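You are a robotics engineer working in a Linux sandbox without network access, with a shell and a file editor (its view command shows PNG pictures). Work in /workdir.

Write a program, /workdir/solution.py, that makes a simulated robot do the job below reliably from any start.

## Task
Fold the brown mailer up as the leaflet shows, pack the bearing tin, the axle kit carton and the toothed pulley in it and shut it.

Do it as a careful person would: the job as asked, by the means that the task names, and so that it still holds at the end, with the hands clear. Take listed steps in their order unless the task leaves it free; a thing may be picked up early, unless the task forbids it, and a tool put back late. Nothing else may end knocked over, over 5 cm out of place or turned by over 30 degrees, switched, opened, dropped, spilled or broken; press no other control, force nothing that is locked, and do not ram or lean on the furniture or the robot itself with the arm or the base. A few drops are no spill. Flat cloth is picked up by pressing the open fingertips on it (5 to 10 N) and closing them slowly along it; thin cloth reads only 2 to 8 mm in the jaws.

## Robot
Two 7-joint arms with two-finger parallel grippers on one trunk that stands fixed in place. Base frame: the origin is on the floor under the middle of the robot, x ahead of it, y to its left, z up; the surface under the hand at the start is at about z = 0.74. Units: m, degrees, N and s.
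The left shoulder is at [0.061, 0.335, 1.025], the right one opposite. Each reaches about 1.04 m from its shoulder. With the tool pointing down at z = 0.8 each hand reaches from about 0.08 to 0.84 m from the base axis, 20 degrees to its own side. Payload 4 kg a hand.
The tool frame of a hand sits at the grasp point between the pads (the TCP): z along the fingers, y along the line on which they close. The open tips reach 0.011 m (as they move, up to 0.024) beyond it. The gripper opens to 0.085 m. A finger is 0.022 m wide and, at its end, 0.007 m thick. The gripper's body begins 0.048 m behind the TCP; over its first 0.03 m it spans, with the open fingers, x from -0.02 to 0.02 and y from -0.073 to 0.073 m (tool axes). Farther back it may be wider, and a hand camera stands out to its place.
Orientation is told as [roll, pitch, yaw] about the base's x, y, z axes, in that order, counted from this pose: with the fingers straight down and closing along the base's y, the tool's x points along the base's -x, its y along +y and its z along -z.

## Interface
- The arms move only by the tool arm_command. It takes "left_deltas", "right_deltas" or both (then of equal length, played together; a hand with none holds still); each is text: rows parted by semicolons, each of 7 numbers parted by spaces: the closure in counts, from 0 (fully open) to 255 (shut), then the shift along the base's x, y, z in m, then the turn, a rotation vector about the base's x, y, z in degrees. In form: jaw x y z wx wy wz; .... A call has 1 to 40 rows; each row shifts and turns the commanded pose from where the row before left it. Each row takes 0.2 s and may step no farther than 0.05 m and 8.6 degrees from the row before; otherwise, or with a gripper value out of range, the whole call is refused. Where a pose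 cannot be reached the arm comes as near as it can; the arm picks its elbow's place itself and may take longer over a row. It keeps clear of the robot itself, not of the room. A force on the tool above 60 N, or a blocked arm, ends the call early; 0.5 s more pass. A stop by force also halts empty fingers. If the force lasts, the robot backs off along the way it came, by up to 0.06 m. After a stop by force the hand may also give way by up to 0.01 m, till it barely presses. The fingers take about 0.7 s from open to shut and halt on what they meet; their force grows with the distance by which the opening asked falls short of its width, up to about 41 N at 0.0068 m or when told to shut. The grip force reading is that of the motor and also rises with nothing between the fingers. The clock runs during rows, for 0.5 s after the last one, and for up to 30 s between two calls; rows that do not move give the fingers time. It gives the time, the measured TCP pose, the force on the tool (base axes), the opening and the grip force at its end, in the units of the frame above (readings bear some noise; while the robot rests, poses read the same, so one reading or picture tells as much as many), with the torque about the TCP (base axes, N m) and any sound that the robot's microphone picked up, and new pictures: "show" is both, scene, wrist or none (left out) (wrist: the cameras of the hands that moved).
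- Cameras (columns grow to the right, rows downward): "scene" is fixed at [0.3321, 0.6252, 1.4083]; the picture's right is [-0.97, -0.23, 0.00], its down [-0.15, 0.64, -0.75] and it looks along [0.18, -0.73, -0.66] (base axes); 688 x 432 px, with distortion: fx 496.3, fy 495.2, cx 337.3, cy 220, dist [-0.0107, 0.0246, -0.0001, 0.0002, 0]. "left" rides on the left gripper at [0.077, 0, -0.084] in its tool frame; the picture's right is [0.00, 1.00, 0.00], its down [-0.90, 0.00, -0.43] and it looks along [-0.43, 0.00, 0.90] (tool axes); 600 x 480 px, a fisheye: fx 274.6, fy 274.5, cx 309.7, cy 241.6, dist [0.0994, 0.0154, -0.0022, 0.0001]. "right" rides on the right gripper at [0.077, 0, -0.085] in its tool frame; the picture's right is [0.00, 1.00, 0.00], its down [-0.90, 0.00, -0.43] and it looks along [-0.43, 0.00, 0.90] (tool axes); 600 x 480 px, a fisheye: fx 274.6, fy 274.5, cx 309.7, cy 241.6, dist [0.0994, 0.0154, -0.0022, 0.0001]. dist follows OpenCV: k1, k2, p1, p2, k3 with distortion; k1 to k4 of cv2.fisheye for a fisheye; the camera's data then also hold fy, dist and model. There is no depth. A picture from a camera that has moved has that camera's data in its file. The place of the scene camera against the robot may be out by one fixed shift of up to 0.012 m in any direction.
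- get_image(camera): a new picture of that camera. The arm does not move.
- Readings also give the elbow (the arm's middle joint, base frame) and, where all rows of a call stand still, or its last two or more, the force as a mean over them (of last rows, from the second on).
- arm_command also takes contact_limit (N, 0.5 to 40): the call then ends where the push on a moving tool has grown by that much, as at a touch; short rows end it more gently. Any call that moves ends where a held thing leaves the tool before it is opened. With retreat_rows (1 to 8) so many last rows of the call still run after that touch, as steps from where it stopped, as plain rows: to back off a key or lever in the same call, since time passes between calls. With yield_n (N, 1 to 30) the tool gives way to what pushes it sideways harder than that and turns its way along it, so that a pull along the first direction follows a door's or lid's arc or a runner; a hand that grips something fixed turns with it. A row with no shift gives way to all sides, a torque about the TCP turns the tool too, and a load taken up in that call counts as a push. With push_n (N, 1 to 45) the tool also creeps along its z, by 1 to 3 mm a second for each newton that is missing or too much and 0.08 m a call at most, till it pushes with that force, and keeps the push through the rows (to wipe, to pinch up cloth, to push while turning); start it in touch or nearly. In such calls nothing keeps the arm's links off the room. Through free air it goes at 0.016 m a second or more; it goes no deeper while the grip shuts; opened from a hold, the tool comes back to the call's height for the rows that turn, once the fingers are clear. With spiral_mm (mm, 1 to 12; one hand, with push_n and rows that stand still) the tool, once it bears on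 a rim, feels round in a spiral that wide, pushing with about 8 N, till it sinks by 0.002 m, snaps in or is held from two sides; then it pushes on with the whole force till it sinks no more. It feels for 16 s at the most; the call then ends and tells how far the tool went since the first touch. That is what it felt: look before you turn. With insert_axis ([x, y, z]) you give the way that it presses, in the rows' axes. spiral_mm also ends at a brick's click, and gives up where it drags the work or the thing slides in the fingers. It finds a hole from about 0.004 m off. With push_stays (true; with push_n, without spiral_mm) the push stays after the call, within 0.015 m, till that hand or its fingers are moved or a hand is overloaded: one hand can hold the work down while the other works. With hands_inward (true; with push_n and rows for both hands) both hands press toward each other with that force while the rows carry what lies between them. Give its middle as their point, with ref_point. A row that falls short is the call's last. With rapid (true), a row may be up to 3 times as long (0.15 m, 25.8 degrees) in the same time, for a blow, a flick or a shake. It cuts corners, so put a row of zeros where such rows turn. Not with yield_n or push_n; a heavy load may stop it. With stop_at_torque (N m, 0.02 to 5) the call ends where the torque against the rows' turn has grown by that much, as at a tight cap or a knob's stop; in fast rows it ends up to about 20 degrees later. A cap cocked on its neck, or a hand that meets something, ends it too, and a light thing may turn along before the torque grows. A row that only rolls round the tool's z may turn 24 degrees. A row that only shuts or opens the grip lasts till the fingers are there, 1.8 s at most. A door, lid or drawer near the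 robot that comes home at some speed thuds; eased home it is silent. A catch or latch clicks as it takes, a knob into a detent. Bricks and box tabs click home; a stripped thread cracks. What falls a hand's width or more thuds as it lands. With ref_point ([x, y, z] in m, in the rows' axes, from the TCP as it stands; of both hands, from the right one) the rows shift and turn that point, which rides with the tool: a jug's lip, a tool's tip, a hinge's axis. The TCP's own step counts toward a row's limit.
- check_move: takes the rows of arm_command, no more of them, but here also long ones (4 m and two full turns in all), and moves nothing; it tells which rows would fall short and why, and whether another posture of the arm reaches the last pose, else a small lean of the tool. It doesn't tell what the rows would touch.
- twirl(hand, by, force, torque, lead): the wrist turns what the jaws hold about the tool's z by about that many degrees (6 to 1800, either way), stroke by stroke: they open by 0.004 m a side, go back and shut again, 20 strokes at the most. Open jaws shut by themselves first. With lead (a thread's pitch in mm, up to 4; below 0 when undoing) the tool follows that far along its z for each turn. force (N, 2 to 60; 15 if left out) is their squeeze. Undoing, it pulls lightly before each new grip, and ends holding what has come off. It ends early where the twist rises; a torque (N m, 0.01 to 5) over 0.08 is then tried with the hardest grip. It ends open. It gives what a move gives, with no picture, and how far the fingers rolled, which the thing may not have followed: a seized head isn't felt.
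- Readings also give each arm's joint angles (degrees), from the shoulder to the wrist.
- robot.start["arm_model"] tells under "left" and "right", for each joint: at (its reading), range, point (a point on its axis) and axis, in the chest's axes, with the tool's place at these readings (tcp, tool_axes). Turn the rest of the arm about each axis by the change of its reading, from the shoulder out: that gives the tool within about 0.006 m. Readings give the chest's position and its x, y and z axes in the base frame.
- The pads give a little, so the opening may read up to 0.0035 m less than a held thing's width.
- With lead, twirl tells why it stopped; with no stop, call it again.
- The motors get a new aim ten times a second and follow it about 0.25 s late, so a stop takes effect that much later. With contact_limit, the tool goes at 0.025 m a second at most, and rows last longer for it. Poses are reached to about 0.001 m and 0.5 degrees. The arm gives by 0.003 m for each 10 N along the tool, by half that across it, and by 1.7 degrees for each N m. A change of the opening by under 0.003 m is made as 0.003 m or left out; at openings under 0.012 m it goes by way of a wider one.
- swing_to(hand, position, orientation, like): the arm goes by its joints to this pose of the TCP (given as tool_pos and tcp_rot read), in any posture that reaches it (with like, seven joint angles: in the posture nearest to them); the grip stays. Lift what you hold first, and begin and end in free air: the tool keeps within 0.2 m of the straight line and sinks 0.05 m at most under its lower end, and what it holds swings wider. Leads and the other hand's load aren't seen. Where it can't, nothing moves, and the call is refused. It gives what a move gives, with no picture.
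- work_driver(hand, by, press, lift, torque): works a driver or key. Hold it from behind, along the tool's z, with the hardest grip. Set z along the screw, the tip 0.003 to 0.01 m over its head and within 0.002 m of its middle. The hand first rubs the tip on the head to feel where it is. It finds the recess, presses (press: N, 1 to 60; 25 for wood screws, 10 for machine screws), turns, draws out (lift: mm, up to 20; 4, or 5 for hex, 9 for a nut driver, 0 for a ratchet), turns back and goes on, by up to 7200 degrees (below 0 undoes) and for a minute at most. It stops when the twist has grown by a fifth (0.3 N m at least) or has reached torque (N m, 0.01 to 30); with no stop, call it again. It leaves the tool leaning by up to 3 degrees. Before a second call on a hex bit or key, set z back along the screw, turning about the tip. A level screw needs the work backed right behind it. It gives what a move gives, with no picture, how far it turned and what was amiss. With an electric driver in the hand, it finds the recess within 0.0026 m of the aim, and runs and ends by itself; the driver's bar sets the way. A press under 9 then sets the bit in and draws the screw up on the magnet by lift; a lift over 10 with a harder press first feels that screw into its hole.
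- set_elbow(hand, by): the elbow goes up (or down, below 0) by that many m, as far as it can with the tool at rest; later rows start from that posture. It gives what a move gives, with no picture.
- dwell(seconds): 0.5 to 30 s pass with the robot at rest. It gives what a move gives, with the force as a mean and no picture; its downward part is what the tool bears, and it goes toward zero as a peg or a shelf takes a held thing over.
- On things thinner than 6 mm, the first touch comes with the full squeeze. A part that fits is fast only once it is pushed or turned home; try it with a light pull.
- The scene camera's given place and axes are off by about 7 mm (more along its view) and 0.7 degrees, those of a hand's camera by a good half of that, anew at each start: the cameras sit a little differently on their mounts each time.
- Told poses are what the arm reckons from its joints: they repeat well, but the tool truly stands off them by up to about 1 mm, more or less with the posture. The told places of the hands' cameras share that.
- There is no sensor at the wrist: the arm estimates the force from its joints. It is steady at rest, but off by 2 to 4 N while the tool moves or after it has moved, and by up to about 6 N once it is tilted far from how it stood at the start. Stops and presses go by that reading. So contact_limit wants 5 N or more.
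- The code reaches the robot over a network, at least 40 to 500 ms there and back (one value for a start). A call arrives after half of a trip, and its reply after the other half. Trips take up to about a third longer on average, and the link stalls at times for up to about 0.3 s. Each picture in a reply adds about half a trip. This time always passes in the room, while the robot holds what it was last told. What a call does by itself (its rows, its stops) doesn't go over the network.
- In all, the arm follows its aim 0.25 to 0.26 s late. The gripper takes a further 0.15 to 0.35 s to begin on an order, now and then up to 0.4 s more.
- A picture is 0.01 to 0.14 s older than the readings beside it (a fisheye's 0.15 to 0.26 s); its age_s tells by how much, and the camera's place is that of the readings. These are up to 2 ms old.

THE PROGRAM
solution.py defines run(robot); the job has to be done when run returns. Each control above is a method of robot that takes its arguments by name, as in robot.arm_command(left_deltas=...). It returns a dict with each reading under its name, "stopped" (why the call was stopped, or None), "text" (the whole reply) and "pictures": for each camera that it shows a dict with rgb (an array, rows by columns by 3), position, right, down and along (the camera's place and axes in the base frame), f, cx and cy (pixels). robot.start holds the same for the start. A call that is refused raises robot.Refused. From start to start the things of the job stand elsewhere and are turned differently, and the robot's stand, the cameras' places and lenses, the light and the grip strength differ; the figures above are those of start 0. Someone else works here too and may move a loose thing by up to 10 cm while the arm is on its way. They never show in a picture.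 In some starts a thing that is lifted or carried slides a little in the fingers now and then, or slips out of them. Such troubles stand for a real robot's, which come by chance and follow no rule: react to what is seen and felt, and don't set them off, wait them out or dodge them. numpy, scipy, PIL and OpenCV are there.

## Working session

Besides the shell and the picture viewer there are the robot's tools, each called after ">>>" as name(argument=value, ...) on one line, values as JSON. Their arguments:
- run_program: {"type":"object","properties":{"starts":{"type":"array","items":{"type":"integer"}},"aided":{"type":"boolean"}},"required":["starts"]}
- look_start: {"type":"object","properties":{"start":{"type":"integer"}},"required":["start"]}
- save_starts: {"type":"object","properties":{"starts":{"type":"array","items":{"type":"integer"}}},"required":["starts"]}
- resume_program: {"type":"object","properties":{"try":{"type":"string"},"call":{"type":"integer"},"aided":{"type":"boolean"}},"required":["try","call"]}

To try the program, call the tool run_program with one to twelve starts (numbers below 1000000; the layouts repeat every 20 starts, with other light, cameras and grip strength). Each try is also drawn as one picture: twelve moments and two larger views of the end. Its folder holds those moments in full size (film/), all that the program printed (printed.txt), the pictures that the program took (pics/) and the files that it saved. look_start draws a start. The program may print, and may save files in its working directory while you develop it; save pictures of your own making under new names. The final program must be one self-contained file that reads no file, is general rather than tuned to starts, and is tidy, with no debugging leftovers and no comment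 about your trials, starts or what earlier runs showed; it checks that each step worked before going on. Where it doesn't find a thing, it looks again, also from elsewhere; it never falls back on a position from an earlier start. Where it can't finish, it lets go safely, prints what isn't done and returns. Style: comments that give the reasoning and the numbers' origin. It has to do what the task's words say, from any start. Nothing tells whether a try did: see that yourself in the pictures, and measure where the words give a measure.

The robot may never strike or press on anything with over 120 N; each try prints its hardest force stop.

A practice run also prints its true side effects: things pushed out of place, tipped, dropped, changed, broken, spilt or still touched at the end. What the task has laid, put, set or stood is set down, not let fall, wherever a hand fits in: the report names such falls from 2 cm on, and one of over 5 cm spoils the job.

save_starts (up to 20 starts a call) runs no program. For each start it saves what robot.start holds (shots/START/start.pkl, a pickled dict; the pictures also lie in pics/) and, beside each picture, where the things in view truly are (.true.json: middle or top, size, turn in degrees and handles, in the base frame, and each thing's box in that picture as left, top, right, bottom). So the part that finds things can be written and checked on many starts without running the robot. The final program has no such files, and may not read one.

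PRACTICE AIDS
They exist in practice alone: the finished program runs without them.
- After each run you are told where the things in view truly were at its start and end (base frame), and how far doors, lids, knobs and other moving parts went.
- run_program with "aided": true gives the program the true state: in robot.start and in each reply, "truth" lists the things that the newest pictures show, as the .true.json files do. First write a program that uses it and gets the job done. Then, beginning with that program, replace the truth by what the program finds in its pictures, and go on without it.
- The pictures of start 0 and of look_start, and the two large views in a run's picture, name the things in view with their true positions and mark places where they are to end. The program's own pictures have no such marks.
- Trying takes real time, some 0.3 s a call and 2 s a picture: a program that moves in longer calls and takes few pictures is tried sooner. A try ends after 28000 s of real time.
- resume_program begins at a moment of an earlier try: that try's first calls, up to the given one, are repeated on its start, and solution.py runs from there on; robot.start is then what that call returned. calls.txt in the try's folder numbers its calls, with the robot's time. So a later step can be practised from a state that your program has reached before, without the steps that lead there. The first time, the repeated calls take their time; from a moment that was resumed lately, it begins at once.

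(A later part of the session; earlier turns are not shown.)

>>> run_program(starts=[72,73,74,75,76,77,78,79,80,81,82,83], aided=false)

```text
start 72: the program ran to its end; ended at 941 s after 350 calls; force stops 0; side effects: none; picture: runs/050_start72/film.png
truly, at the start (base frame, m): brown mailer middle [0.492, 0.151, 0.741], turned -32.0 degrees; bearing tin middle [0.356, 0.379, 0.748], turned -64.0 degrees; brown mailer inside top [0.494, 0.154, 0.743], turned -32.0 degrees; axle kit carton middle [0.39, -0.207, 0.748], turned -81.0 degrees; toothed pulley middle [0.482, -0.23, 0.748], turned -102.0 degrees; brown mailer right front ear middle [0.538, 0.017, 0.741], turned to -0.0 degrees (shut 90.0, open 0.0); brown mailer left back ear middle [0.446, 0.285, 0.741], turned to 0.0 degrees (shut 90.0, open 0.0); brown mailer back wall middle [0.54, 0.228, 0.741], turned to -0.0 degrees (shut 90.0, open 0.0); brown mailer left lid wing middle [0.5, 0.358, 0.741], turned to 0.0 degrees (shut 90.0, open 0.0); brown mailer left outer wall middle [0.388, 0.216, 0.741], turned to -0.0 degrees (shut 90.0, open 0.0); brown mailer left wall top middle [0.355, 0.236, 0.741], turned to 0.0 degrees (shut 90.0, open 0.0); brown mailer lid middle [0.587, 0.304, 0.741], turned to -0.0 degrees (shut 90.0, open 0.0); brown mailer right wall top middle [0.629, 0.066, 0.741], turned to 0.0 degrees (shut 90.0, open 0.0); brown mailer right inner wall middle [0.66, 0.046, 0.741], turned to 0.0 degrees (shut 90.0, open 0.0); brown mailer right outer wall middle [0.596, 0.086, 0.741], turned to -0.0 degrees (shut 90.0, open 0.0); brown mailer front wall middle [0.444, 0.074, 0.741], turned to 0.0 degrees (shut 90.0, open 0.0)
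truly, at the end (base frame, m): brown mailer left wall top middle [0.473, 0.077, 0.811], turned to 90.2 degrees (shut 90.0, open 0.0); brown mailer right wall top middle [0.466, -0.094, 0.811], turned to 90.1 degrees (shut 90.0, open 0.0); brown mailer left outer wall middle [0.473, 0.08, 0.776], turned to 89.6 degrees (shut 90.0, open 0.0); brown mailer left inner wall middle [0.473, 0.073, 0.777], turned to 89.2 degrees (shut 90.0, open 0.0); brown mailer left lid wing middle [0.474, 0.067, 0.783], turned to 93.4 degrees (shut 90.0, open 0.0); brown mailer right outer wall middle [0.466, -0.097, 0.776], turned to 89.6 degrees (shut 90.0, open 0.0); brown mailer right inner wall middle [0.466, -0.09, 0.777], turned to 89.3 degrees (shut 90.0, open 0.0); brown mailer right lid wing middle [0.468, -0.084, 0.783], turned to 93.1 degrees (shut 90.0, open 0.0); brown mailer lid middle [0.47, -0.009, 0.808], turned to 91.5 degrees (shut 90.0, open 0.0); brown mailer front wall middle [0.413, -0.006, 0.776], turned to 89.4 degrees (shut 90.0, open 0.0); brown mailer back wall middle [0.525, -0.011, 0.776], turned to 90.9 degrees (shut 90.0, open 0.0); mailer leaflet middle [0.854, 0.031, 0.873], turned -100.0 degrees
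truly, parts that move: brown mailer right front ear turns from 90 (shut) to 0 (open) degrees: -0 at the start, -26.1 to 163.1 on the way, 89.5 at the end; brown mailer left back ear turns from 90 (shut) to 0 (open) degrees: 0 at the start, -18.5 to 164.4 on the way, 89.8 at the end; brown mailer back wall turns from 90 (shut) to 0 (open) degrees: -0 at the start, -0 to 144.4 on the way, 90.9 at the end; brown mailer left lid wing turns from 90 (shut) to 0 (open) degrees: 0 at the start, 0 to 157.2 on the way, 93.4 at the end; brown mailer left outer wall turns from 90 (shut) to 0 (open) degrees: -0 at the start, -2.4 to 90.4 on the way, 89.6 at the end; brown mailer left wall top turns from 90 (shut) to 0 (open) degrees: 0 at the start, -0.4 to 98.9 on the way, 90.2 at the end; brown mailer lid turns from 90 (shut) to 0 (open) degrees: -0 at the start, -0.9 to 91.5 on the way, 91.5 at the end; brown mailer right wall top turns from 90 (shut) to 0 (open) degrees: 0 at the start, -0.3 to 92.3 on the way, 90.1 at the end
The mailer is folded, packed and shut.

start 73: the program ran to its end; ended at 848 s after 342 calls; force stops 0; side effects: none; picture: runs/050_start73/film.png
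truly, at the start (base frame, m): brown mailer middle [0.516, -0.08, 0.741], turned -69.0 degrees; bearing tin middle [0.513, 0.252, 0.748], turned -98.0 degrees; brown mailer inside top [0.52, -0.079, 0.743], turned -69.0 degrees; axle kit carton middle [0.455, -0.354, 0.748], turned 129.0 degrees; toothed pulley middle [0.565, -0.364, 0.748], turned -86.0 degrees; brown mailer right inner wall middle [0.586, -0.266, 0.741], turned to 0.0 degrees (shut 90.0, open 0.0); brown mailer right front ear middle [0.471, -0.215, 0.741], turned to -0.0 degrees (shut 90.0, open 0.0); brown mailer right wall top middle [0.573, -0.231, 0.741], turned to 0.0 degrees (shut 90.0, open 0.0); brown mailer left front ear middle [0.394, -0.009, 0.741], turned to -0.0 degrees (shut 90.0, open 0.0); brown mailer left wall top middle [0.46, 0.07, 0.741], turned to 0.0 degrees (shut 90.0, open 0.0); brown mailer right outer wall middle [0.56, -0.195, 0.741], turned to -0.0 degrees (shut 90.0, open 0.0); brown mailer left outer wall middle [0.473, 0.035, 0.741], turned to -0.0 degrees (shut 90.0, open 0.0); brown mailer left inner wall middle [0.447, 0.105, 0.741], turned to 0.0 degrees (shut 90.0, open 0.0); brown mailer front wall middle [0.432, -0.112, 0.741], turned to 0.0 degrees (shut 90.0, open 0.0); brown mailer left back ear middle [0.562, 0.054, 0.741], turned to 0.0 degrees (shut 90.0, open 0.0); brown mailer right back ear middle [0.639, -0.152, 0.741], turned to 0.0 degrees (shut 90.0, open 0.0)
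truly, at the end (base frame, m): brown mailer left wall top middle [0.476, 0.07, 0.81], turned to 91.0 degrees (shut 90.0, open 0.0); brown mailer right wall top middle [0.471, -0.1, 0.811], turned to 90.1 degrees (shut 90.0, open 0.0); brown mailer left outer wall middle [0.476, 0.073, 0.776], turned to 89.6 degrees (shut 90.0, open 0.0); brown mailer left inner wall middle [0.476, 0.066, 0.776], turned to 88.4 degrees (shut 90.0, open 0.0); brown mailer left lid wing middle [0.477, 0.06, 0.783], turned to 93.2 degrees (shut 90.0, open 0.0); brown mailer right outer wall middle [0.47, -0.104, 0.776], turned to 89.6 degrees (shut 90.0, open 0.0); brown mailer right lid wing middle [0.473, -0.092, 0.783], turned to 91.3 degrees (shut 90.0, open 0.0); brown mailer right inner wall middle [0.471, -0.096, 0.777], turned to 89.3 degrees (shut 90.0, open 0.0); brown mailer lid middle [0.474, -0.015, 0.808], turned to 91.5 degrees (shut 90.0, open 0.0); brown mailer tuck flap middle [0.42, -0.013, 0.775], turned to 88.1 degrees (shut 90.0, open 0.0); brown mailer front wall middle [0.416, -0.013, 0.776], turned to 89.4 degrees (shut 90.0, open 0.0); brown mailer back wall middle [0.529, -0.017, 0.776], turned to 90.9 degrees (shut 90.0, open 0.0)
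truly, parts that move: brown mailer right inner wall turns from 90 (shut) to 0 (open) degrees: 0 at the start, 0 to 112 on the way, 89.3 at the end; brown mailer right front ear turns from 90 (shut) to 0 (open) degrees: -0 at the start, -25.5 to 164.3 on the way, 89.5 at the end; brown mailer right wall top turns from 90 (shut) to 0 (open) degrees: 0 at the start, -0.3 to 92.1 on the way, 90.1 at the end; brown mailer left front ear turns from 90 (shut) to 0 (open) degrees: -0 at the start, -18.8 to 169.5 on the way, 89.7 at the end; brown mailer left wall top turns from 90 (shut) to 0 (open) degrees: 0 at the start, -0.4 to 98.8 on the way, 91 at the end; brown mailer right outer wall turns from 90 (shut) to 0 (open) degrees: -0 at the start, -0 to 90.7 on the way, 89.6 at the end; brown mailer left outer wall turns from 90 (shut) to 0 (open) degrees: -0 at the start, -2.7 to 90.4 on the way, 89.6 at the end; brown mailer left inner wall turns from 90 (shut) to 0 (open) degrees: 0 at the start, 0 to 109.5 on the way, 88.4 at the end
The mailer is folded, packed and shut.

start 74: the program ran to its end; ended at 896 s after 349 calls; force stops 0; side effects: none; picture: runs/050_start74/film.png
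truly, at the start (base frame, m): brown mailer middle [0.426, 0.103, 0.741], turned -153.0 degrees; bearing tin middle [0.352, 0.383, 0.748], turned -80.0 degrees; brown mailer inside top [0.428, 0.1, 0.743], turned -153.0 degrees; axle kit carton middle [0.305, -0.26, 0.748], turned -63.0 degrees; toothed pulley middle [0.42, -0.258, 0.748], turned -111.0 degrees; brown mailer left front ear middle [0.484, 0.233, 0.741], turned to -0.0 degrees (shut 90.0, open 0.0); brown mailer tuck flap middle [0.546, -0.134, 0.741], turned to -0.0 degrees (shut 90.0, open 0.0); brown mailer left outer wall middle [0.536, 0.159, 0.741], turned to -0.0 degrees (shut 90.0, open 0.0); brown mailer left wall top middle [0.569, 0.176, 0.741], turned to 0.0 degrees (shut 90.0, open 0.0); brown mailer front wall middle [0.385, 0.184, 0.741], turned to 0.0 degrees (shut 90.0, open 0.0); brown mailer lid middle [0.507, -0.058, 0.741], turned to -0.0 degrees (shut 90.0, open 0.0); brown mailer left inner wall middle [0.603, 0.193, 0.741], turned to 0.0 degrees (shut 90.0, open 0.0); brown mailer right lid wing middle [0.416, -0.104, 0.741], turned to 0.0 degrees (shut 90.0, open 0.0); brown mailer left lid wing middle [0.599, -0.011, 0.741], turned to 0.0 degrees (shut 90.0, open 0.0); brown mailer left back ear middle [0.565, 0.073, 0.741], turned to 0.0 degrees (shut 90.0, open 0.0); brown mailer back wall middle [0.467, 0.022, 0.741], turned to -0.0 degrees (shut 90.0, open 0.0)
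truly, at the end (base frame, m): brown mailer left wall top middle [0.476, 0.079, 0.81], turned to 90.6 degrees (shut 90.0, open 0.0); brown mailer right wall top middle [0.472, -0.091, 0.81], turned to 90.5 degrees (shut 90.0, open 0.0); brown mailer left outer wall middle [0.476, 0.083, 0.776], turned to 89.6 degrees (shut 90.0, open 0.0); brown mailer left inner wall middle [0.476, 0.076, 0.776], turned to 88.8 degrees (shut 90.0, open 0.0); brown mailer left lid wing middle [0.478, 0.07, 0.783], turned to 92.6 degrees (shut 90.0, open 0.0); brown mailer right outer wall middle [0.472, -0.094, 0.776], turned to 89.6 degrees (shut 90.0, open 0.0); brown mailer right lid wing middle [0.474, -0.082, 0.783], turned to 91.8 degrees (shut 90.0, open 0.0); brown mailer right inner wall middle [0.472, -0.087, 0.776], turned to 88.9 degrees (shut 90.0, open 0.0); brown mailer lid middle [0.475, -0.006, 0.808], turned to 91.5 degrees (shut 90.0, open 0.0); brown mailer front wall middle [0.417, -0.005, 0.776], turned to 89.4 degrees (shut 90.0, open 0.0); brown mailer back wall middle [0.53, -0.007, 0.776], turned to 90.9 degrees (shut 90.0, open 0.0); mailer leaflet middle [0.837, 0.004, 0.873], turned -83.0 degrees
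truly, parts that move: brown mailer left front ear turns from 90 (shut) to 0 (open) degrees: -0 at the start, -17.9 to 168.2 on the way, 89.6 at the end; brown mailer tuck flap turns from 90 (shut) to 0 (open) degrees: -0 at the start, -0.1 to 117.6 on the way, 88.1 at the end; brown mailer left outer wall turns from 90 (shut) to 0 (open) degrees: -0 at the start, -2.5 to 90.4 on the way, 89.6 at the end; brown mailer left wall top turns from 90 (shut) to 0 (open) degrees: 0 at the start, -0.3 to 98.8 on the way, 90.6 at the end; brown mailer front wall turns from 90 (shut) to 0 (open) degrees: 0 at the start, 0 to 144.4 on the way, 89.4 at the end; brown mailer lid turns from 90 (shut) to 0 (open) degrees: -0 at the start, -0.9 to 91.5 on the way, 91.5 at the end; brown mailer left inner wall turns from 90 (shut) to 0 (open) degrees: 0 at the start, 0 to 109.3 on the way, 88.8 at the end; brown mailer right lid wing turns from 90 (shut) to 0 (open) degrees: 0 at the start, 0 to 154.9 on the way, 91.8 at the end
The mailer is folded, packed and shut.

start 75: the program ran to its end; ended at 861 s after 355 calls; force stops 0; side effects: none; picture: runs/050_start75/film.png
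truly, at the start (base frame, m): brown mailer middle [0.364, 0.019, 0.741], turned -122.0 degrees; bearing tin middle [0.35, 0.292, 0.748], turned -97.0 degrees; brown mailer inside top [0.368, 0.017, 0.743], turned -122.0 degrees; axle kit carton middle [0.298, -0.279, 0.748], turned 173.0 degrees; toothed pulley middle [0.428, -0.317, 0.748], turned -102.0 degrees; brown mailer right lid wing middle [0.462, -0.164, 0.741], turned to 0.0 degrees (shut 90.0, open 0.0); brown mailer left wall top middle [0.451, 0.155, 0.741], turned to 0.0 degrees (shut 90.0, open 0.0); brown mailer tuck flap middle [0.589, -0.123, 0.741], turned to -0.0 degrees (shut 90.0, open 0.0); brown mailer left outer wall middle [0.43, 0.123, 0.741], turned to -0.0 degrees (shut 90.0, open 0.0); brown mailer left inner wall middle [0.47, 0.187, 0.741], turned to 0.0 degrees (shut 90.0, open 0.0); brown mailer left front ear middle [0.348, 0.16, 0.741], turned to -0.0 degrees (shut 90.0, open 0.0); brown mailer lid middle [0.517, -0.077, 0.741], turned to -0.0 degrees (shut 90.0, open 0.0); brown mailer right back ear middle [0.381, -0.122, 0.741], turned to 0.0 degrees (shut 90.0, open 0.0); brown mailer left back ear middle [0.499, 0.064, 0.741], turned to 0.0 degrees (shut 90.0, open 0.0); brown mailer front wall middle [0.288, 0.068, 0.741], turned to 0.0 degrees (shut 90.0, open 0.0); brown mailer back wall middle [0.441, -0.029, 0.741], turned to -0.0 degrees (shut 90.0, open 0.0)
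truly, at the end (base frame, m): brown mailer left wall top middle [0.48, 0.072, 0.81], turned to 90.8 degrees (shut 90.0, open 0.0); brown mailer right wall top middle [0.476, -0.098, 0.81], turned to 90.6 degrees (shut 90.0, open 0.0); brown mailer left outer wall middle [0.48, 0.076, 0.776], turned to 89.6 degrees (shut 90.0, open 0.0); brown mailer left inner wall middle [0.48, 0.068, 0.776], turned to 88.6 degrees (shut 90.0, open 0.0); brown mailer left lid wing middle [0.481, 0.063, 0.783], turned to 92.9 degrees (shut 90.0, open 0.0); brown mailer right outer wall middle [0.476, -0.101, 0.776], turned to 89.6 degrees (shut 90.0, open 0.0); brown mailer right lid wing middle [0.478, -0.09, 0.783], turned to 89.3 degrees (shut 90.0, open 0.0); brown mailer right inner wall middle [0.476, -0.094, 0.776], turned to 88.8 degrees (shut 90.0, open 0.0); brown mailer lid middle [0.478, -0.013, 0.808], turned to 91.4 degrees (shut 90.0, open 0.0); brown mailer front wall middle [0.421, -0.012, 0.776], turned to 89.4 degrees (shut 90.0, open 0.0); brown mailer back wall middle [0.534, -0.014, 0.776], turned to 91.0 degrees (shut 90.0, open 0.0); mailer leaflet middle [0.854, -0.077, 0.873], turned -96.0 degrees
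truly, parts that move: brown mailer right lid wing turns from 90 (shut) to 0 (open) degrees: 0 at the start, 0 to 153.1 on the way, 89.3 at the end; brown mailer left wall top turns from 90 (shut) to 0 (open) degrees: 0 at the start, -0.3 to 98.9 on the way, 90.8 at the end; brown mailer tuck flap turns from 90 (shut) to 0 (open) degrees: -0 at the start, -0 to 119.9 on the way, 88.2 at the end; brown mailer left outer wall turns from 90 (shut) to 0 (open) degrees: -0 at the start, -3.3 to 90.4 on the way, 89.6 at the end; brown mailer left inner wall turns from 90 (shut) to 0 (open) degrees: 0 at the start, -0.1 to 107.8 on the way, 88.6 at the end; brown mailer left front ear turns from 90 (shut) to 0 (open) degrees: -0 at the start, -18.8 to 167 on the way, 89.8 at the end; brown mailer lid turns from 90 (shut) to 0 (open) degrees: -0 at the start, -1.1 to 91.4 on the way, 91.4 at the end; brown mailer right back ear turns from 90 (shut) to 0 (open) degrees: 0 at the start, -25.8 to 158.6 on the way, 89.5 at the end
The mailer is folded, packed and shut.

start 76: the program ran to its end; ended at 871 s after 351 calls; force stops 0; side effects: none; picture: runs/050_start76/film.png
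truly, at the start (base frame, m): brown mailer middle [0.49, 0.0, 0.741], turned -126.0 degrees; bearing tin middle [0.486, 0.337, 0.748], turned -76.0 degrees; brown mailer inside top [0.493, -0.003, 0.743], turned -126.0 degrees; axle kit carton middle [0.487, -0.284, 0.748], turned 93.0 degrees; toothed pulley middle [0.567, -0.293, 0.748], turned -72.0 degrees; brown mailer left front ear middle [0.483, 0.142, 0.741], turned to -0.0 degrees (shut 90.0, open 0.0); brown mailer left outer wall middle [0.563, 0.099, 0.741], turned to -0.0 degrees (shut 90.0, open 0.0); brown mailer left wall top middle [0.585, 0.129, 0.741], turned to 0.0 degrees (shut 90.0, open 0.0); brown mailer left inner wall middle [0.607, 0.16, 0.741], turned to 0.0 degrees (shut 90.0, open 0.0); brown mailer right lid wing middle [0.574, -0.19, 0.741], turned to 0.0 degrees (shut 90.0, open 0.0); brown mailer front wall middle [0.417, 0.053, 0.741], turned to 0.0 degrees (shut 90.0, open 0.0); brown mailer left back ear middle [0.627, 0.036, 0.741], turned to 0.0 degrees (shut 90.0, open 0.0); brown mailer right back ear middle [0.497, -0.142, 0.741], turned to 0.0 degrees (shut 90.0, open 0.0); brown mailer tuck flap middle [0.704, -0.158, 0.741], turned to -0.0 degrees (shut 90.0, open 0.0); brown mailer back wall middle [0.563, -0.054, 0.741], turned to -0.0 degrees (shut 90.0, open 0.0); brown mailer lid middle [0.635, -0.107, 0.741], turned to -0.0 degrees (shut 90.0, open 0.0)
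truly, at the end (base frame, m): brown mailer left wall top middle [0.475, 0.073, 0.81], turned to 90.8 degrees (shut 90.0, open 0.0); brown mailer right wall top middle [0.472, -0.097, 0.811], turned to 89.8 degrees (shut 90.0, open 0.0); brown mailer left outer wall middle [0.475, 0.077, 0.776], turned to 89.6 degrees (shut 90.0, open 0.0); brown mailer left lid wing middle [0.476, 0.065, 0.783], turned to 91.1 degrees (shut 90.0, open 0.0); brown mailer left inner wall middle [0.474, 0.07, 0.776], turned to 88.6 degrees (shut 90.0, open 0.0); brown mailer right outer wall middle [0.471, -0.1, 0.776], turned to 89.6 degrees (shut 90.0, open 0.0); brown mailer right lid wing middle [0.473, -0.088, 0.783], turned to 91.8 degrees (shut 90.0, open 0.0); brown mailer right inner wall middle [0.472, -0.093, 0.777], turned to 89.6 degrees (shut 90.0, open 0.0); brown mailer lid middle [0.473, -0.012, 0.808], turned to 91.5 degrees (shut 90.0, open 0.0); brown mailer front wall middle [0.416, -0.011, 0.776], turned to 89.4 degrees (shut 90.0, open 0.0); brown mailer back wall middle [0.529, -0.013, 0.776], turned to 90.9 degrees (shut 90.0, open 0.0)
truly, parts that move: brown mailer left front ear turns from 90 (shut) to 0 (open) degrees: -0 at the start, -19.5 to 166.4 on the way, 89.8 at the end; brown mailer left outer wall turns from 90 (shut) to 0 (open) degrees: -0 at the start, -0.9 to 90.4 on the way, 89.6 at the end; brown mailer left wall top turns from 90 (shut) to 0 (open) degrees: 0 at the start, -0.4 to 98.9 on the way, 90.8 at the end; brown mailer left inner wall turns from 90 (shut) to 0 (open) degrees: 0 at the start, 0 to 108.5 on the way, 88.6 at the end; brown mailer right lid wing turns from 90 (shut) to 0 (open) degrees: 0 at the start, 0 to 155.1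 on the way, 91.8 at the end; brown mailer front wall turns from 90 (shut) to 0 (open) degrees: 0 at the start, 0 to 145.1 on the way, 89.4 at the end; brown mailer left back ear turns from 90 (shut) to 0 (open) degrees: 0 at the start, -20.3 to 165.1 on the way, 89.9 at the end; brown mailer right back ear turns from 90 (shut) to 0 (open) degrees: 0 at the start, -25.1 to 158.3 on the way, 89.5 at the end
The mailer is folded, packed and shut.

start 77: the program ran to its end; ended at 914 s after 359 calls; force stops 0; side effects: none; picture: runs/050_start77/film.png
truly, at the start (base frame, m): brown mailer middle [0.409, 0.014, 0.741], turned -75.0 degrees; bearing tin middle [0.366, 0.307, 0.748], turned -100.0 degrees; brown mailer inside top [0.413, 0.015, 0.743], turned -75.0 degrees; axle kit carton middle [0.308, -0.274, 0.748], turned -119.0 degrees; toothed pulley middle [0.432, -0.321, 0.748], turned -67.0 degrees; brown mailer left back ear middle [0.467, 0.144, 0.741], turned to 0.0 degrees (shut 90.0, open 0.0); brown mailer left outer wall middle [0.377, 0.133, 0.741], turned to -0.0 degrees (shut 90.0, open 0.0); brown mailer right inner wall middle [0.461, -0.177, 0.741], turned to 0.0 degrees (shut 90.0, open 0.0); brown mailer left wall top middle [0.367, 0.169, 0.741], turned to 0.0 degrees (shut 90.0, open 0.0); brown mailer back wall middle [0.497, 0.038, 0.741], turned to -0.0 degrees (shut 90.0, open 0.0); brown mailer right wall top middle [0.452, -0.141, 0.741], turned to 0.0 degrees (shut 90.0, open 0.0); brown mailer left lid wing middle [0.556, 0.16, 0.741], turned to 0.0 degrees (shut 90.0, open 0.0); brown mailer left inner wall middle [0.357, 0.205, 0.741], turned to 0.0 degrees (shut 90.0, open 0.0); brown mailer left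 front ear middle [0.294, 0.097, 0.741], turned to -0.0 degrees (shut 90.0, open 0.0); brown mailer lid middle [0.584, 0.061, 0.741], turned to -0.0 degrees (shut 90.0, open 0.0); brown mailer right outer wall middle [0.442, -0.105, 0.741], turned to -0.0 degrees (shut 90.0, open 0.0)
truly, at the end (base frame, m): brown mailer left wall top middle [0.477, 0.069, 0.81], turned to 90.8 degrees (shut 90.0, open 0.0); brown mailer right wall top middle [0.474, -0.102, 0.81], turned to 90.4 degrees (shut 90.0, open 0.0); brown mailer left outer wall middle [0.477, 0.072, 0.776], turned to 89.6 degrees (shut 90.0, open 0.0); brown mailer left inner wall middle [0.477, 0.065, 0.776], turned to 88.6 degrees (shut 90.0, open 0.0); brown mailer left lid wing middle [0.479, 0.059, 0.783], turned to 92.9 degrees (shut 90.0, open 0.0); brown mailer right outer wall middle [0.474, -0.105, 0.776], turned to 89.6 degrees (shut 90.0, open 0.0); brown mailer right lid wing middle [0.475, -0.093, 0.783], turned to 91.6 degrees (shut 90.0, open 0.0); brown mailer right inner wall middle [0.474, -0.098, 0.776], turned to 89.0 degrees (shut 90.0, open 0.0); brown mailer lid middle [0.476, -0.016, 0.808], turned to 91.5 degrees (shut 90.0, open 0.0); brown mailer front wall middle [0.419, -0.015, 0.776], turned to 89.4 degrees (shut 90.0, open 0.0); brown mailer back wall middle [0.531, -0.018, 0.776], turned to 90.9 degrees (shut 90.0, open 0.0); mailer leaflet middle [0.821, 0.019, 0.873], turned -97.0 degrees
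truly, parts that move: brown mailer left back ear turns from 90 (shut) to 0 (open) degrees: 0 at the start, -18.8 to 163.8 on the way, 89.7 at the end; brown mailer left outer wall turns from 90 (shut) to 0 (open) degrees: -0 at the start, -1.8 to 90.5 on the way, 89.6 at the end; brown mailer right inner wall turns from 90 (shut) to 0 (open) degrees: 0 at the start, 0 to 111.1 on the way, 89 at the end; brown mailer left wall top turns from 90 (shut) to 0 (open) degrees: 0 at the start, -0.4 to 99 on the way, 90.8 at the end; brown mailer back wall turns from 90 (shut) to 0 (open) degrees: -0 at the start, -0 to 144.5 on the way, 90.9 at the end; brown mailer right wall top turns from 90 (shut) to 0 (open) degrees: 0 at the start, -0.3 to 92.4 on the way, 90.4 at the end; brown mailer left lid wing turns from 90 (shut) to 0 (open) degrees: 0 at the start, 0 to 156.4 on the way, 92.9 at the end; brown mailer left inner wall turns from 90 (shut) to 0 (open) degrees: 0 at the start, 0 to 109.8 on the way, 88.6 at the end
The mailer is folded, packed and shut.

start 78: the program ran to its end; ended at 921 s after 376 calls; force stops 0; side effects: none; picture: runs/050_start78/film.png
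truly, at the start (base frame, m): brown mailer middle [0.45, -0.016, 0.741], turned -107.0 degrees; bearing tin middle [0.411, 0.3, 0.748], turned -92.0 degrees; brown mailer inside top [0.454, -0.017, 0.743], turned -107.0 degrees; axle kit carton middle [0.397, -0.324, 0.748], turned -109.0 degrees; toothed pulley middle [0.54, -0.289, 0.748], turned -73.0 degrees; brown mailer left wall top middle [0.496, 0.138, 0.741], turned to 0.0 degrees (shut 90.0, open 0.0); brown mailer left inner wall middle [0.507, 0.174, 0.741], turned to 0.0 degrees (shut 90.0, open 0.0); brown mailer left outer wall middle [0.486, 0.102, 0.741], turned to -0.0 degrees (shut 90.0, open 0.0); brown mailer left back ear middle [0.568, 0.064, 0.741], turned to 0.0 degrees (shut 90.0, open 0.0); brown mailer right inner wall middle [0.393, -0.206, 0.741], turned to 0.0 degrees (shut 90.0, open 0.0); brown mailer right back ear middle [0.505, -0.147, 0.741], turned to 0.0 degrees (shut 90.0, open 0.0); brown mailer right wall top middle [0.404, -0.17, 0.741], turned to 0.0 degrees (shut 90.0, open 0.0); brown mailer left front ear middle [0.396, 0.115, 0.741], turned to -0.0 degrees (shut 90.0, open 0.0); brown mailer right outer wall middle [0.415, -0.134, 0.741], turned to -0.0 degrees (shut 90.0, open 0.0); brown mailer right lid wing middle [0.594, -0.166, 0.741], turned to 0.0 degrees (shut 90.0, open 0.0); brown mailer left lid wing middle [0.652, 0.031, 0.741], turned to 0.0 degrees (shut 90.0, open 0.0)
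truly, at the end (base frame, m): brown mailer left wall top middle [0.482, 0.074, 0.81], turned to 90.5 degrees (shut 90.0, open 0.0); brown mailer right wall top middle [0.476, -0.096, 0.811], turned to 89.6 degrees (shut 90.0, open 0.0); brown mailer left outer wall middle [0.482, 0.078, 0.776], turned to 89.6 degrees (shut 90.0, open 0.0); brown mailer left inner wall middle [0.482, 0.071, 0.776], turned to 88.9 degrees (shut 90.0, open 0.0); brown mailer left lid wing middle [0.483, 0.065, 0.783], turned to 92.9 degrees (shut 90.0, open 0.0); brown mailer right outer wall middle [0.476, -0.099, 0.776], turned to 89.6 degrees (shut 90.0, open 0.0); brown mailer right inner wall middle [0.476, -0.092, 0.777], turned to 89.8 degrees (shut 90.0, open 0.0); brown mailer right lid wing middle [0.478, -0.087, 0.783], turned to 92.6 degrees (shut 90.0, open 0.0); brown mailer lid middle [0.479, -0.011, 0.808], turned to 91.5 degrees (shut 90.0, open 0.0); brown mailer front wall middle [0.422, -0.009, 0.776], turned to 89.4 degrees (shut 90.0, open 0.0); brown mailer back wall middle [0.535, -0.013, 0.776], turned to 90.9 degrees (shut 90.0, open 0.0)
truly, parts that move: brown mailer left wall top turns from 90 (shut) to 0 (open) degrees: 0 at the start, -0.3 to 99 on the way, 90.5 at the end; brown mailer left inner wall turns from 90 (shut) to 0 (open) degrees: 0 at the start, 0 to 107.7 on the way, 88.9 at the end; brown mailer left outer wall turns from 90 (shut) to 0 (open) degrees: -0 at the start, -1.2 to 90.4 on the way, 89.6 at the end; brown mailer left back ear turns from 90 (shut) to 0 (open) degrees: 0 at the start, -17.7 to 164 on the way, 89.8 at the end; brown mailer right inner wall turns from 90 (shut) to 0 (open) degrees: 0 at the start, 0 to 114 on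 the way, 89.8 at the end; brown mailer right back ear turns from 90 (shut) to 0 (open) degrees: 0 at the start, -25 to 160.6 on the way, 89.5 at the end; brown mailer right wall top turns from 90 (shut) to 0 (open) degrees: 0 at the start, -0.3 to 91.8 on the way, 89.6 at the end; brown mailer left front ear turns from 90 (shut) to 0 (open) degrees: -0 at the start, -17.8 to 165.7 on the way, 89.8 at the end
The mailer is folded, packed and shut.

start 79: the program ran to its end; ended at 967 s after 358 calls; force stops 0; side effects: none; picture: runs/050_start79/film.png
truly, at the start (base frame, m): brown mailer middle [0.47, -0.149, 0.741], turned 42.0 degrees; bearing tin middle [0.448, 0.204, 0.748], turned -69.0 degrees; brown mailer inside top [0.467, -0.146, 0.743], turned 42.0 degrees; axle kit carton middle [0.411, -0.405, 0.748], turned -150.0 degrees; toothed pulley middle [0.521, -0.416, 0.748], turned -103.0 degrees; brown mailer right lid wing middle [0.427, 0.054, 0.741], turned to 0.0 degrees (shut 90.0, open 0.0); brown mailer lid middle [0.35, -0.015, 0.741], turned to -0.0 degrees (shut 90.0, open 0.0); brown mailer tuck flap middle [0.293, 0.049, 0.741], turned to -0.0 degrees (shut 90.0, open 0.0); brown mailer back wall middle [0.409, -0.081, 0.741], turned to -0.0 degrees (shut 90.0, open 0.0); brown mailer right back ear middle [0.493, -0.009, 0.741], turned to 0.0 degrees (shut 90.0, open 0.0); brown mailer left lid wing middle [0.274, -0.083, 0.741], turned to 0.0 degrees (shut 90.0, open 0.0); brown mailer left back ear middle [0.328, -0.156, 0.741], turned to 0.0 degrees (shut 90.0, open 0.0); brown mailer right outer wall middle [0.562, -0.068, 0.741], turned to -0.0 degrees (shut 90.0, open 0.0); brown mailer right wall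 top middle [0.59, -0.042, 0.741], turned to 0.0 degrees (shut 90.0, open 0.0); brown mailer left front ear middle [0.447, -0.289, 0.741], turned to -0.0 degrees (shut 90.0, open 0.0); brown mailer right inner wall middle [0.618, -0.018, 0.741], turned to 0.0 degrees (shut 90.0, open 0.0)
truly, at the end (base frame, m): brown mailer left wall top middle [0.473, 0.076, 0.81], turned to 90.5 degrees (shut 90.0, open 0.0); brown mailer right wall top middle [0.476, -0.094, 0.811], turned to 89.6 degrees (shut 90.0, open 0.0); brown mailer left outer wall middle [0.473, 0.079, 0.776], turned to 89.6 degrees (shut 90.0, open 0.0); brown mailer left inner wall middle [0.473, 0.072, 0.776], turned to 88.9 degrees (shut 90.0, open 0.0); brown mailer left lid wing middle [0.475, 0.067, 0.783], turned to 92.0 degrees (shut 90.0, open 0.0); brown mailer right outer wall middle [0.476, -0.098, 0.776], turned to 89.6 degrees (shut 90.0, open 0.0); brown mailer right lid wing middle [0.477, -0.086, 0.783], turned to 90.6 degrees (shut 90.0, open 0.0); brown mailer right inner wall middle [0.476, -0.091, 0.777], turned to 89.8 degrees (shut 90.0, open 0.0); brown mailer lid middle [0.475, -0.009, 0.808], turned to 91.5 degrees (shut 90.0, open 0.0); brown mailer front wall middle [0.418, -0.01, 0.776], turned to 89.4 degrees (shut 90.0, open 0.0); brown mailer back wall middle [0.53, -0.008, 0.776], turned to 90.9 degrees (shut 90.0, open 0.0)
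truly, parts that move: brown mailer right lid wing turns from 90 (shut) to 0 (open) degrees: 0 at the start, 0 to 153.3 on the way, 90.6 at the end; brown mailer lid turns from 90 (shut) to 0 (open) degrees: -0 at the start, -0.8 to 91.5 on the way, 91.5 at the end; brown mailer tuck flap turns from 90 (shut) to 0 (open) degrees: -0 at the start, -1 to 118.5 on the way, 88.1 at the end; brown mailer back wall turns from 90 (shut) to 0 (open) degrees: -0 at the start, -0.1 to 144.7 on the way, 90.9 at the end; brown mailer right back ear turns from 90 (shut) to 0 (open) degrees: 0 at the start, -25.4 to 157 on the way, 89.5 at the end; brown mailer left lid wing turns from 90 (shut) to 0 (open) degrees: 0 at the start, 0 to 154.9 on the way, 92 at the end; brown mailer left back ear turns from 90 (shut) to 0 (open) degrees: 0 at the start, -19.5 to 163.9 on the way, 89.6 at the end; brown mailer right outer wall turns from 90 (shut) to 0 (open) degrees: -0 at the start, -0 to 90.1 on the way, 89.6 at the end
The mailer is folded, packed and shut.

start 80: the program ran to its end; ended at 911 s after 357 calls; force stops 0; side effects: none; picture: runs/050_start80/film.png
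truly, at the start (base frame, m): brown mailer middle [0.5, -0.044, 0.741], turned -119.0 degrees; bearing tin middle [0.429, 0.243, 0.748], turned -124.0 degrees; brown mailer inside top [0.503, -0.046, 0.743], turned -119.0 degrees; axle kit carton middle [0.413, -0.395, 0.748], turned -99.0 degrees; toothed pulley middle [0.521, -0.379, 0.748], turned -81.0 degrees; brown mailer left front ear middle [0.476, 0.096, 0.741], turned to -0.0 degrees (shut 90.0, open 0.0); brown mailer front wall middle [0.421, 0.001, 0.741], turned to 0.0 degrees (shut 90.0, open 0.0); brown mailer left outer wall middle [0.56, 0.063, 0.741], turned to -0.0 degrees (shut 90.0, open 0.0); brown mailer left wall top middle [0.579, 0.096, 0.741], turned to 0.0 degrees (shut 90.0, open 0.0); brown mailer left inner wall middle [0.597, 0.129, 0.741], turned to 0.0 degrees (shut 90.0, open 0.0); brown mailer right inner wall middle [0.402, -0.216, 0.741], turned to 0.0 degrees (shut 90.0, open 0.0); brown mailer right wall top middle [0.42, -0.184, 0.741], turned to 0.0 degrees (shut 90.0, open 0.0); brown mailer left back ear middle [0.632, 0.008, 0.741], turned to 0.0 degrees (shut 90.0, open 0.0); brown mailer right front ear middle [0.367, -0.096, 0.741], turned to -0.0 degrees (shut 90.0, open 0.0); brown mailer right back ear middle [0.523, -0.184, 0.741], turned to 0.0 degrees (shut 90.0, open 0.0); brown mailer right outer wall middle [0.439, -0.151, 0.741], turned to -0.0 degrees (shut 90.0, open 0.0)
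truly, at the end (base frame, m): brown mailer left wall top middle [0.476, 0.077, 0.81], turned to 91.8 degrees (shut 90.0, open 0.0); brown mailer right wall top middle [0.474, -0.093, 0.811], turned to 89.6 degrees (shut 90.0, open 0.0); brown mailer left outer wall middle [0.476, 0.08, 0.776], turned to 89.6 degrees (shut 90.0, open 0.0); brown mailer left inner wall middle [0.476, 0.073, 0.776], turned to 87.6 degrees (shut 90.0, open 0.0); brown mailer left lid wing middle [0.478, 0.068, 0.783], turned to 92.5 degrees (shut 90.0, open 0.0); brown mailer right outer wall middle [0.474, -0.097, 0.776], turned to 89.6 degrees (shut 90.0, open 0.0); brown mailer right lid wing middle [0.476, -0.085, 0.783], turned to 90.8 degrees (shut 90.0, open 0.0); brown mailer right inner wall middle [0.474, -0.09, 0.777], turned to 89.8 degrees (shut 90.0, open 0.0); brown mailer lid middle [0.476, -0.008, 0.808], turned to 91.5 degrees (shut 90.0, open 0.0); brown mailer front wall middle [0.418, -0.008, 0.776], turned to 89.4 degrees (shut 90.0, open 0.0); brown mailer back wall middle [0.531, -0.009, 0.776], turned to 90.9 degrees (shut 90.0, open 0.0)
truly, parts that move: brown mailer left front ear turns from 90 (shut) to 0 (open) degrees: -0 at the start, -18.6 to 166.3 on the way, 89.6 at the end; brown mailer front wall turns from 90 (shut) to 0 (open) degrees: 0 at the start, 0 to 144.7 on the way, 89.4 at the end; brown mailer left outer wall turns from 90 (shut) to 0 (open) degrees: -0 at the start, -1.5 to 90.4 on the way, 89.6 at the end; brown mailer left wall top turns from 90 (shut) to 0 (open) degrees: 0 at the start, -0.4 to 98.9 on the way, 91.8 at the end; brown mailer left inner wall turns from 90 (shut) to 0 (open) degrees: 0 at the start, 0 to 107.6 on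 the way, 87.6 at the end; brown mailer right inner wall turns from 90 (shut) to 0 (open) degrees: 0 at the start, 0 to 111.6 on the way, 89.8 at the end; brown mailer right wall top turns from 90 (shut) to 0 (open) degrees: 0 at the start, -0.3 to 91.5 on the way, 89.6 at the end; brown mailer left back ear turns from 90 (shut) to 0 (open) degrees: 0 at the start, -19.2 to 166.5 on the way, 89.6 at the end
The mailer is folded, packed and shut.

start 81: the program ran to its end; ended at 1390 s after 485 calls; force stops 0; side effects: none; picture: runs/050_start81/film.png
truly, at the start (base frame, m): brown mailer middle [0.428, 0.007, 0.741], turned -82.0 degrees; bearing tin middle [0.405, 0.327, 0.748], turned -68.0 degrees; brown mailer inside top [0.432, 0.007, 0.743], turned -82.0 degrees; axle kit carton middle [0.383, -0.326, 0.748], turned -92.0 degrees; toothed pulley middle [0.452, -0.285, 0.748], turned -103.0 degrees; brown mailer left back ear middle [0.502, 0.128, 0.741], turned to 0.0 degrees (shut 90.0, open 0.0); brown mailer right inner wall middle [0.454, -0.19, 0.741], turned to 0.0 degrees (shut 90.0, open 0.0); brown mailer left wall top middle [0.406, 0.166, 0.741], turned to 0.0 degrees (shut 90.0, open 0.0); brown mailer left inner wall middle [0.401, 0.203, 0.741], turned to 0.0 degrees (shut 90.0, open 0.0); brown mailer left lid wing middle [0.593, 0.132, 0.741], turned to 0.0 degrees (shut 90.0, open 0.0); brown mailer left outer wall middle [0.411, 0.128, 0.741], turned to -0.0 degrees (shut 90.0, open 0.0); brown mailer right wall top middle [0.449, -0.153, 0.741], turned to 0.0 degrees (shut 90.0, open 0.0); brown mailer right outer wall middle [0.444, -0.115, 0.741], turned to -0.0 degrees (shut 90.0, open 0.0); brown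 mailer right back ear middle [0.531, -0.091, 0.741], turned to 0.0 degrees (shut 90.0, open 0.0); brown mailer back wall middle [0.518, 0.019, 0.741], turned to -0.0 degrees (shut 90.0, open 0.0); brown mailer lid middle [0.606, 0.031, 0.741], turned to -0.0 degrees (shut 90.0, open 0.0)
truly, at the end (base frame, m): brown mailer left wall top middle [0.472, 0.076, 0.811], turned to 90.3 degrees (shut 90.0, open 0.0); brown mailer right wall top middle [0.474, -0.094, 0.811], turned to 89.1 degrees (shut 90.0, open 0.0); brown mailer left lid wing middle [0.471, 0.067, 0.791], turned to 92.3 degrees (shut 90.0, open 0.0); brown mailer left outer wall middle [0.472, 0.079, 0.776], turned to 89.6 degrees (shut 90.0, open 0.0); brown mailer right lid wing middle [0.473, -0.085, 0.791], turned to 92.0 degrees (shut 90.0, open 0.0); brown mailer right outer wall middle [0.474, -0.098, 0.776], turned to 89.6 degrees (shut 90.0, open 0.0); brown mailer lid middle [0.475, -0.009, 0.816], turned to 83.9 degrees (shut 90.0, open 0.0); brown mailer tuck flap middle [0.42, -0.01, 0.791], turned to 95.2 degrees (shut 90.0, open 0.0); brown mailer front wall middle [0.416, -0.01, 0.776], turned to 89.7 degrees (shut 90.0, open 0.0); brown mailer back wall middle [0.529, -0.009, 0.776], turned to 90.2 degrees (shut 90.0, open 0.0)
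truly, parts that move: brown mailer left back ear turns from 90 (shut) to 0 (open) degrees: 0 at the start, -19.3 to 163.1 on the way, 89.5 at the end; brown mailer right inner wall turns from 90 (shut) to 0 (open) degrees: 0 at the start, 0 to 111.9 on the way, 90.3 at the end; brown mailer left wall top turns from 90 (shut) to 0 (open) degrees: 0 at the start, -0.4 to 99 on the way, 90.3 at the end; brown mailer left inner wall turns from 90 (shut) to 0 (open) degrees: 0 at the start, 0 to 108.6 on the way, 89.1 at the end; brown mailer left lid wing turns from 90 (shut) to 0 (open) degrees: 0 at the start, 0 to 155.9 on the way, 92.3 at the end; brown mailer left outer wall turns from 90 (shut) to 0 (open) degrees: -0 at the start, -3 to 90.4 on the way, 89.6 at the end; brown mailer right wall top turns from 90 (shut) to 0 (open) degrees: 0 at the start, -0.3 to 91.9 on the way, 89.1 at the end; brown mailer right outer wall turns from 90 (shut) to 0 (open) degrees: -0 at the start, -0 to 90.3 on the way, 89.6 at the end
Beginning a step again: the lid does not stay shut.
Beginning a step again: the lid does not stay shut.
Beginning a step again: the lid does not stay shut.
Stopped: the lid does not stay shut. Not done: shut the lid.

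start 82: the program ran to its end; ended at 889 s after 349 calls; force stops 0; side effects: none; picture: runs/050_start82/film.png
truly, at the start (base frame, m): brown mailer middle [0.481, 0.004, 0.741], turned -150.0 degrees; bearing tin middle [0.411, 0.342, 0.748], turned -89.0 degrees; brown mailer inside top [0.483, 0.0, 0.743], turned -150.0 degrees; axle kit carton middle [0.368, -0.309, 0.748], turned 84.0 degrees; toothed pulley middle [0.45, -0.322, 0.748], turned -100.0 degrees; brown mailer left front ear middle [0.533, 0.136, 0.741], turned to -0.0 degrees (shut 90.0, open 0.0); brown mailer front wall middle [0.436, 0.083, 0.741], turned to 0.0 degrees (shut 90.0, open 0.0); brown mailer left outer wall middle [0.588, 0.065, 0.741], turned to -0.0 degrees (shut 90.0, open 0.0); brown mailer left wall top middle [0.621, 0.084, 0.741], turned to 0.0 degrees (shut 90.0, open 0.0); brown mailer right lid wing middle [0.482, -0.204, 0.741], turned to 0.0 degrees (shut 90.0, open 0.0); brown mailer left inner wall middle [0.653, 0.102, 0.741], turned to 0.0 degrees (shut 90.0, open 0.0); brown mailer lid middle [0.571, -0.153, 0.741], turned to -0.0 degrees (shut 90.0, open 0.0); brown mailer right back ear middle [0.43, -0.129, 0.741], turned to 0.0 degrees (shut 90.0, open 0.0); brown mailer tuck flap middle [0.614, -0.227, 0.741], turned to -0.0 degrees (shut 90.0, open 0.0); brown mailer left back ear middle [0.622, -0.019, 0.741], turned to 0.0 degrees (shut 90.0, open 0.0); brown mailer back wall middle [0.527, -0.075, 0.741], turned to -0.0 degrees (shut 90.0, open 0.0)
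truly, at the end (base frame, m): brown mailer left wall top middle [0.476, 0.071, 0.81], turned to 90.7 degrees (shut 90.0, open 0.0); brown mailer right wall top middle [0.476, -0.099, 0.811], turned to 90.4 degrees (shut 90.0, open 0.0); brown mailer left outer wall middle [0.476, 0.074, 0.776], turned to 89.6 degrees (shut 90.0, open 0.0); brown mailer left inner wall middle [0.476, 0.067, 0.776], turned to 88.8 degrees (shut 90.0, open 0.0); brown mailer left lid wing middle [0.477, 0.062, 0.783], turned to 92.9 degrees (shut 90.0, open 0.0); brown mailer right outer wall middle [0.476, -0.103, 0.776], turned to 89.6 degrees (shut 90.0, open 0.0); brown mailer right lid wing middle [0.477, -0.091, 0.783], turned to 91.1 degrees (shut 90.0, open 0.0); brown mailer right inner wall middle [0.476, -0.096, 0.777], turned to 89.0 degrees (shut 90.0, open 0.0); brown mailer lid middle [0.476, -0.014, 0.808], turned to 91.5 degrees (shut 90.0, open 0.0); brown mailer front wall middle [0.419, -0.014, 0.776], turned to 89.4 degrees (shut 90.0, open 0.0); brown mailer back wall middle [0.532, -0.014, 0.776], turned to 90.9 degrees (shut 90.0, open 0.0); mailer leaflet middle [0.853, 0.082, 0.873], turned -92.0 degrees
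truly, parts that move: brown mailer left front ear turns from 90 (shut) to 0 (open) degrees: -0 at the start, -19.5 to 168.3 on the way, 89.8 at the end; brown mailer front wall turns from 90 (shut) to 0 (open) degrees: 0 at the start, 0 to 90 on the way, 89.4 at the end; brown mailer left outer wall turns from 90 (shut) to 0 (open) degrees: -0 at the start, -1.5 to 90.4 on the way, 89.6 at the end; brown mailer left wall top turns from 90 (shut) to 0 (open) degrees: 0 at the start, -0.4 to 98.8 on the way, 90.7 at the end; brown mailer right lid wing turns from 90 (shut) to 0 (open) degrees: 0 at the start, 0 to 153.9 on the way, 91.1 at the end; brown mailer left inner wall turns from 90 (shut) to 0 (open) degrees: 0 at the start, 0 to 109.3 on the way, 88.8 at the end; brown mailer lid turns from 90 (shut) to 0 (open) degrees: -0 at the start, -1 to 91.5 on the way, 91.5 at the end; brown mailer right back ear turns from 90 (shut) to 0 (open) degrees: 0 at the start, -25.1 to 158.5 on the way, 89.5 at the end
The mailer is folded, packed and shut.

start 83: the program ran to its end; ended at 1073 s after 378 calls; force stops 0; side effects: none; picture: runs/050_start83/film.png
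truly, at the start (base frame, m): brown mailer middle [0.493, 0.084, 0.741], turned -62.0 degrees; bearing tin middle [0.465, 0.377, 0.748], turned -74.0 degrees; brown mailer inside top [0.496, 0.086, 0.743], turned -62.0 degrees; axle kit carton middle [0.469, -0.22, 0.748], turned -49.0 degrees; toothed pulley middle [0.568, -0.251, 0.748], turned -108.0 degrees; brown mailer left back ear middle [0.519, 0.224, 0.741], turned to 0.0 degrees (shut 90.0, open 0.0); brown mailer left outer wall middle [0.434, 0.193, 0.741], turned to -0.0 degrees (shut 90.0, open 0.0); brown mailer back wall middle [0.573, 0.128, 0.741], turned to -0.0 degrees (shut 90.0, open 0.0); brown mailer left wall top middle [0.416, 0.226, 0.741], turned to 0.0 degrees (shut 90.0, open 0.0); brown mailer left lid wing middle [0.602, 0.261, 0.741], turned to 0.0 degrees (shut 90.0, open 0.0); brown mailer left inner wall middle [0.398, 0.259, 0.741], turned to 0.0 degrees (shut 90.0, open 0.0); brown mailer lid middle [0.652, 0.17, 0.741], turned to -0.0 degrees (shut 90.0, open 0.0); brown mailer left front ear middle [0.362, 0.139, 0.741], turned to -0.0 degrees (shut 90.0, open 0.0); brown mailer front wall middle [0.413, 0.041, 0.741], turned to 0.0 degrees (shut 90.0, open 0.0); brown mailer right back ear middle [0.624, 0.03, 0.741], turned to 0.0 degrees (shut 90.0, open 0.0); brown mailer right inner wall middle [0.587, -0.09, 0.741], turned to 0.0 degrees (shut 90.0, open 0.0)
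truly, at the end (base frame, m): brown mailer left wall top middle [0.473, 0.06, 0.811], turned to 90.1 degrees (shut 90.0, open 0.0); brown mailer right wall top middle [0.478, -0.11, 0.811], turned to 90.3 degrees (shut 90.0, open 0.0); brown mailer left outer wall middle [0.473, 0.064, 0.776], turned to 89.6 degrees (shut 90.0, open 0.0); brown mailer right outer wall middle [0.478, -0.113, 0.776], turned to 89.6 degrees (shut 90.0, open 0.0); brown mailer left inner wall middle [0.473, 0.057, 0.777], turned to 89.3 degrees (shut 90.0, open 0.0); brown mailer left lid wing middle [0.475, 0.051, 0.783], turned to 93.5 degrees (shut 90.0, open 0.0); brown mailer right lid wing middle [0.479, -0.102, 0.783], turned to 89.8 degrees (shut 90.0, open 0.0); brown mailer right inner wall middle [0.478, -0.106, 0.777], turned to 89.1 degrees (shut 90.0, open 0.0); brown mailer lid middle [0.476, -0.025, 0.808], turned to 91.5 degrees (shut 90.0, open 0.0); brown mailer front wall middle [0.419, -0.027, 0.776], turned to 89.4 degrees (shut 90.0, open 0.0); brown mailer back wall middle [0.531, -0.023, 0.776], turned to 90.9 degrees (shut 90.0, open 0.0)
truly, parts that move: brown mailer left back ear turns from 90 (shut) to 0 (open) degrees: 0 at the start, -19.7 to 163.4 on the way, 89.7 at the end; brown mailer left outer wall turns from 90 (shut) to 0 (open) degrees: -0 at the start, -1.6 to 90.4 on the way, 89.6 at the end; brown mailer back wall turns from 90 (shut) to 0 (open) degrees: -0 at the start, -0.1 to 144.8 on the way, 90.9 at the end; brown mailer left wall top turns from 90 (shut) to 0 (open) degrees: 0 at the start, -0.4 to 98.8 on the way, 90.1 at the end; brown mailer left lid wing turns from 90 (shut) to 0 (open) degrees: 0 at the start, 0 to 157.3 on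 the way, 93.5 at the end; brown mailer left inner wall turns from 90 (shut) to 0 (open) degrees: 0 at the start, 0 to 108.9 on the way, 89.3 at the end; brown mailer lid turns from 90 (shut) to 0 (open) degrees: -0 at the start, -0.9 to 91.5 on the way, 91.5 at the end; brown mailer left front ear turns from 90 (shut) to 0 (open) degrees: -0 at the start, -18.4 to 167.8 on the way, 89.7 at the end
Beginning a step again: the left hand came down -11 mm off the card.
The mailer is folded, packed and shut.
```

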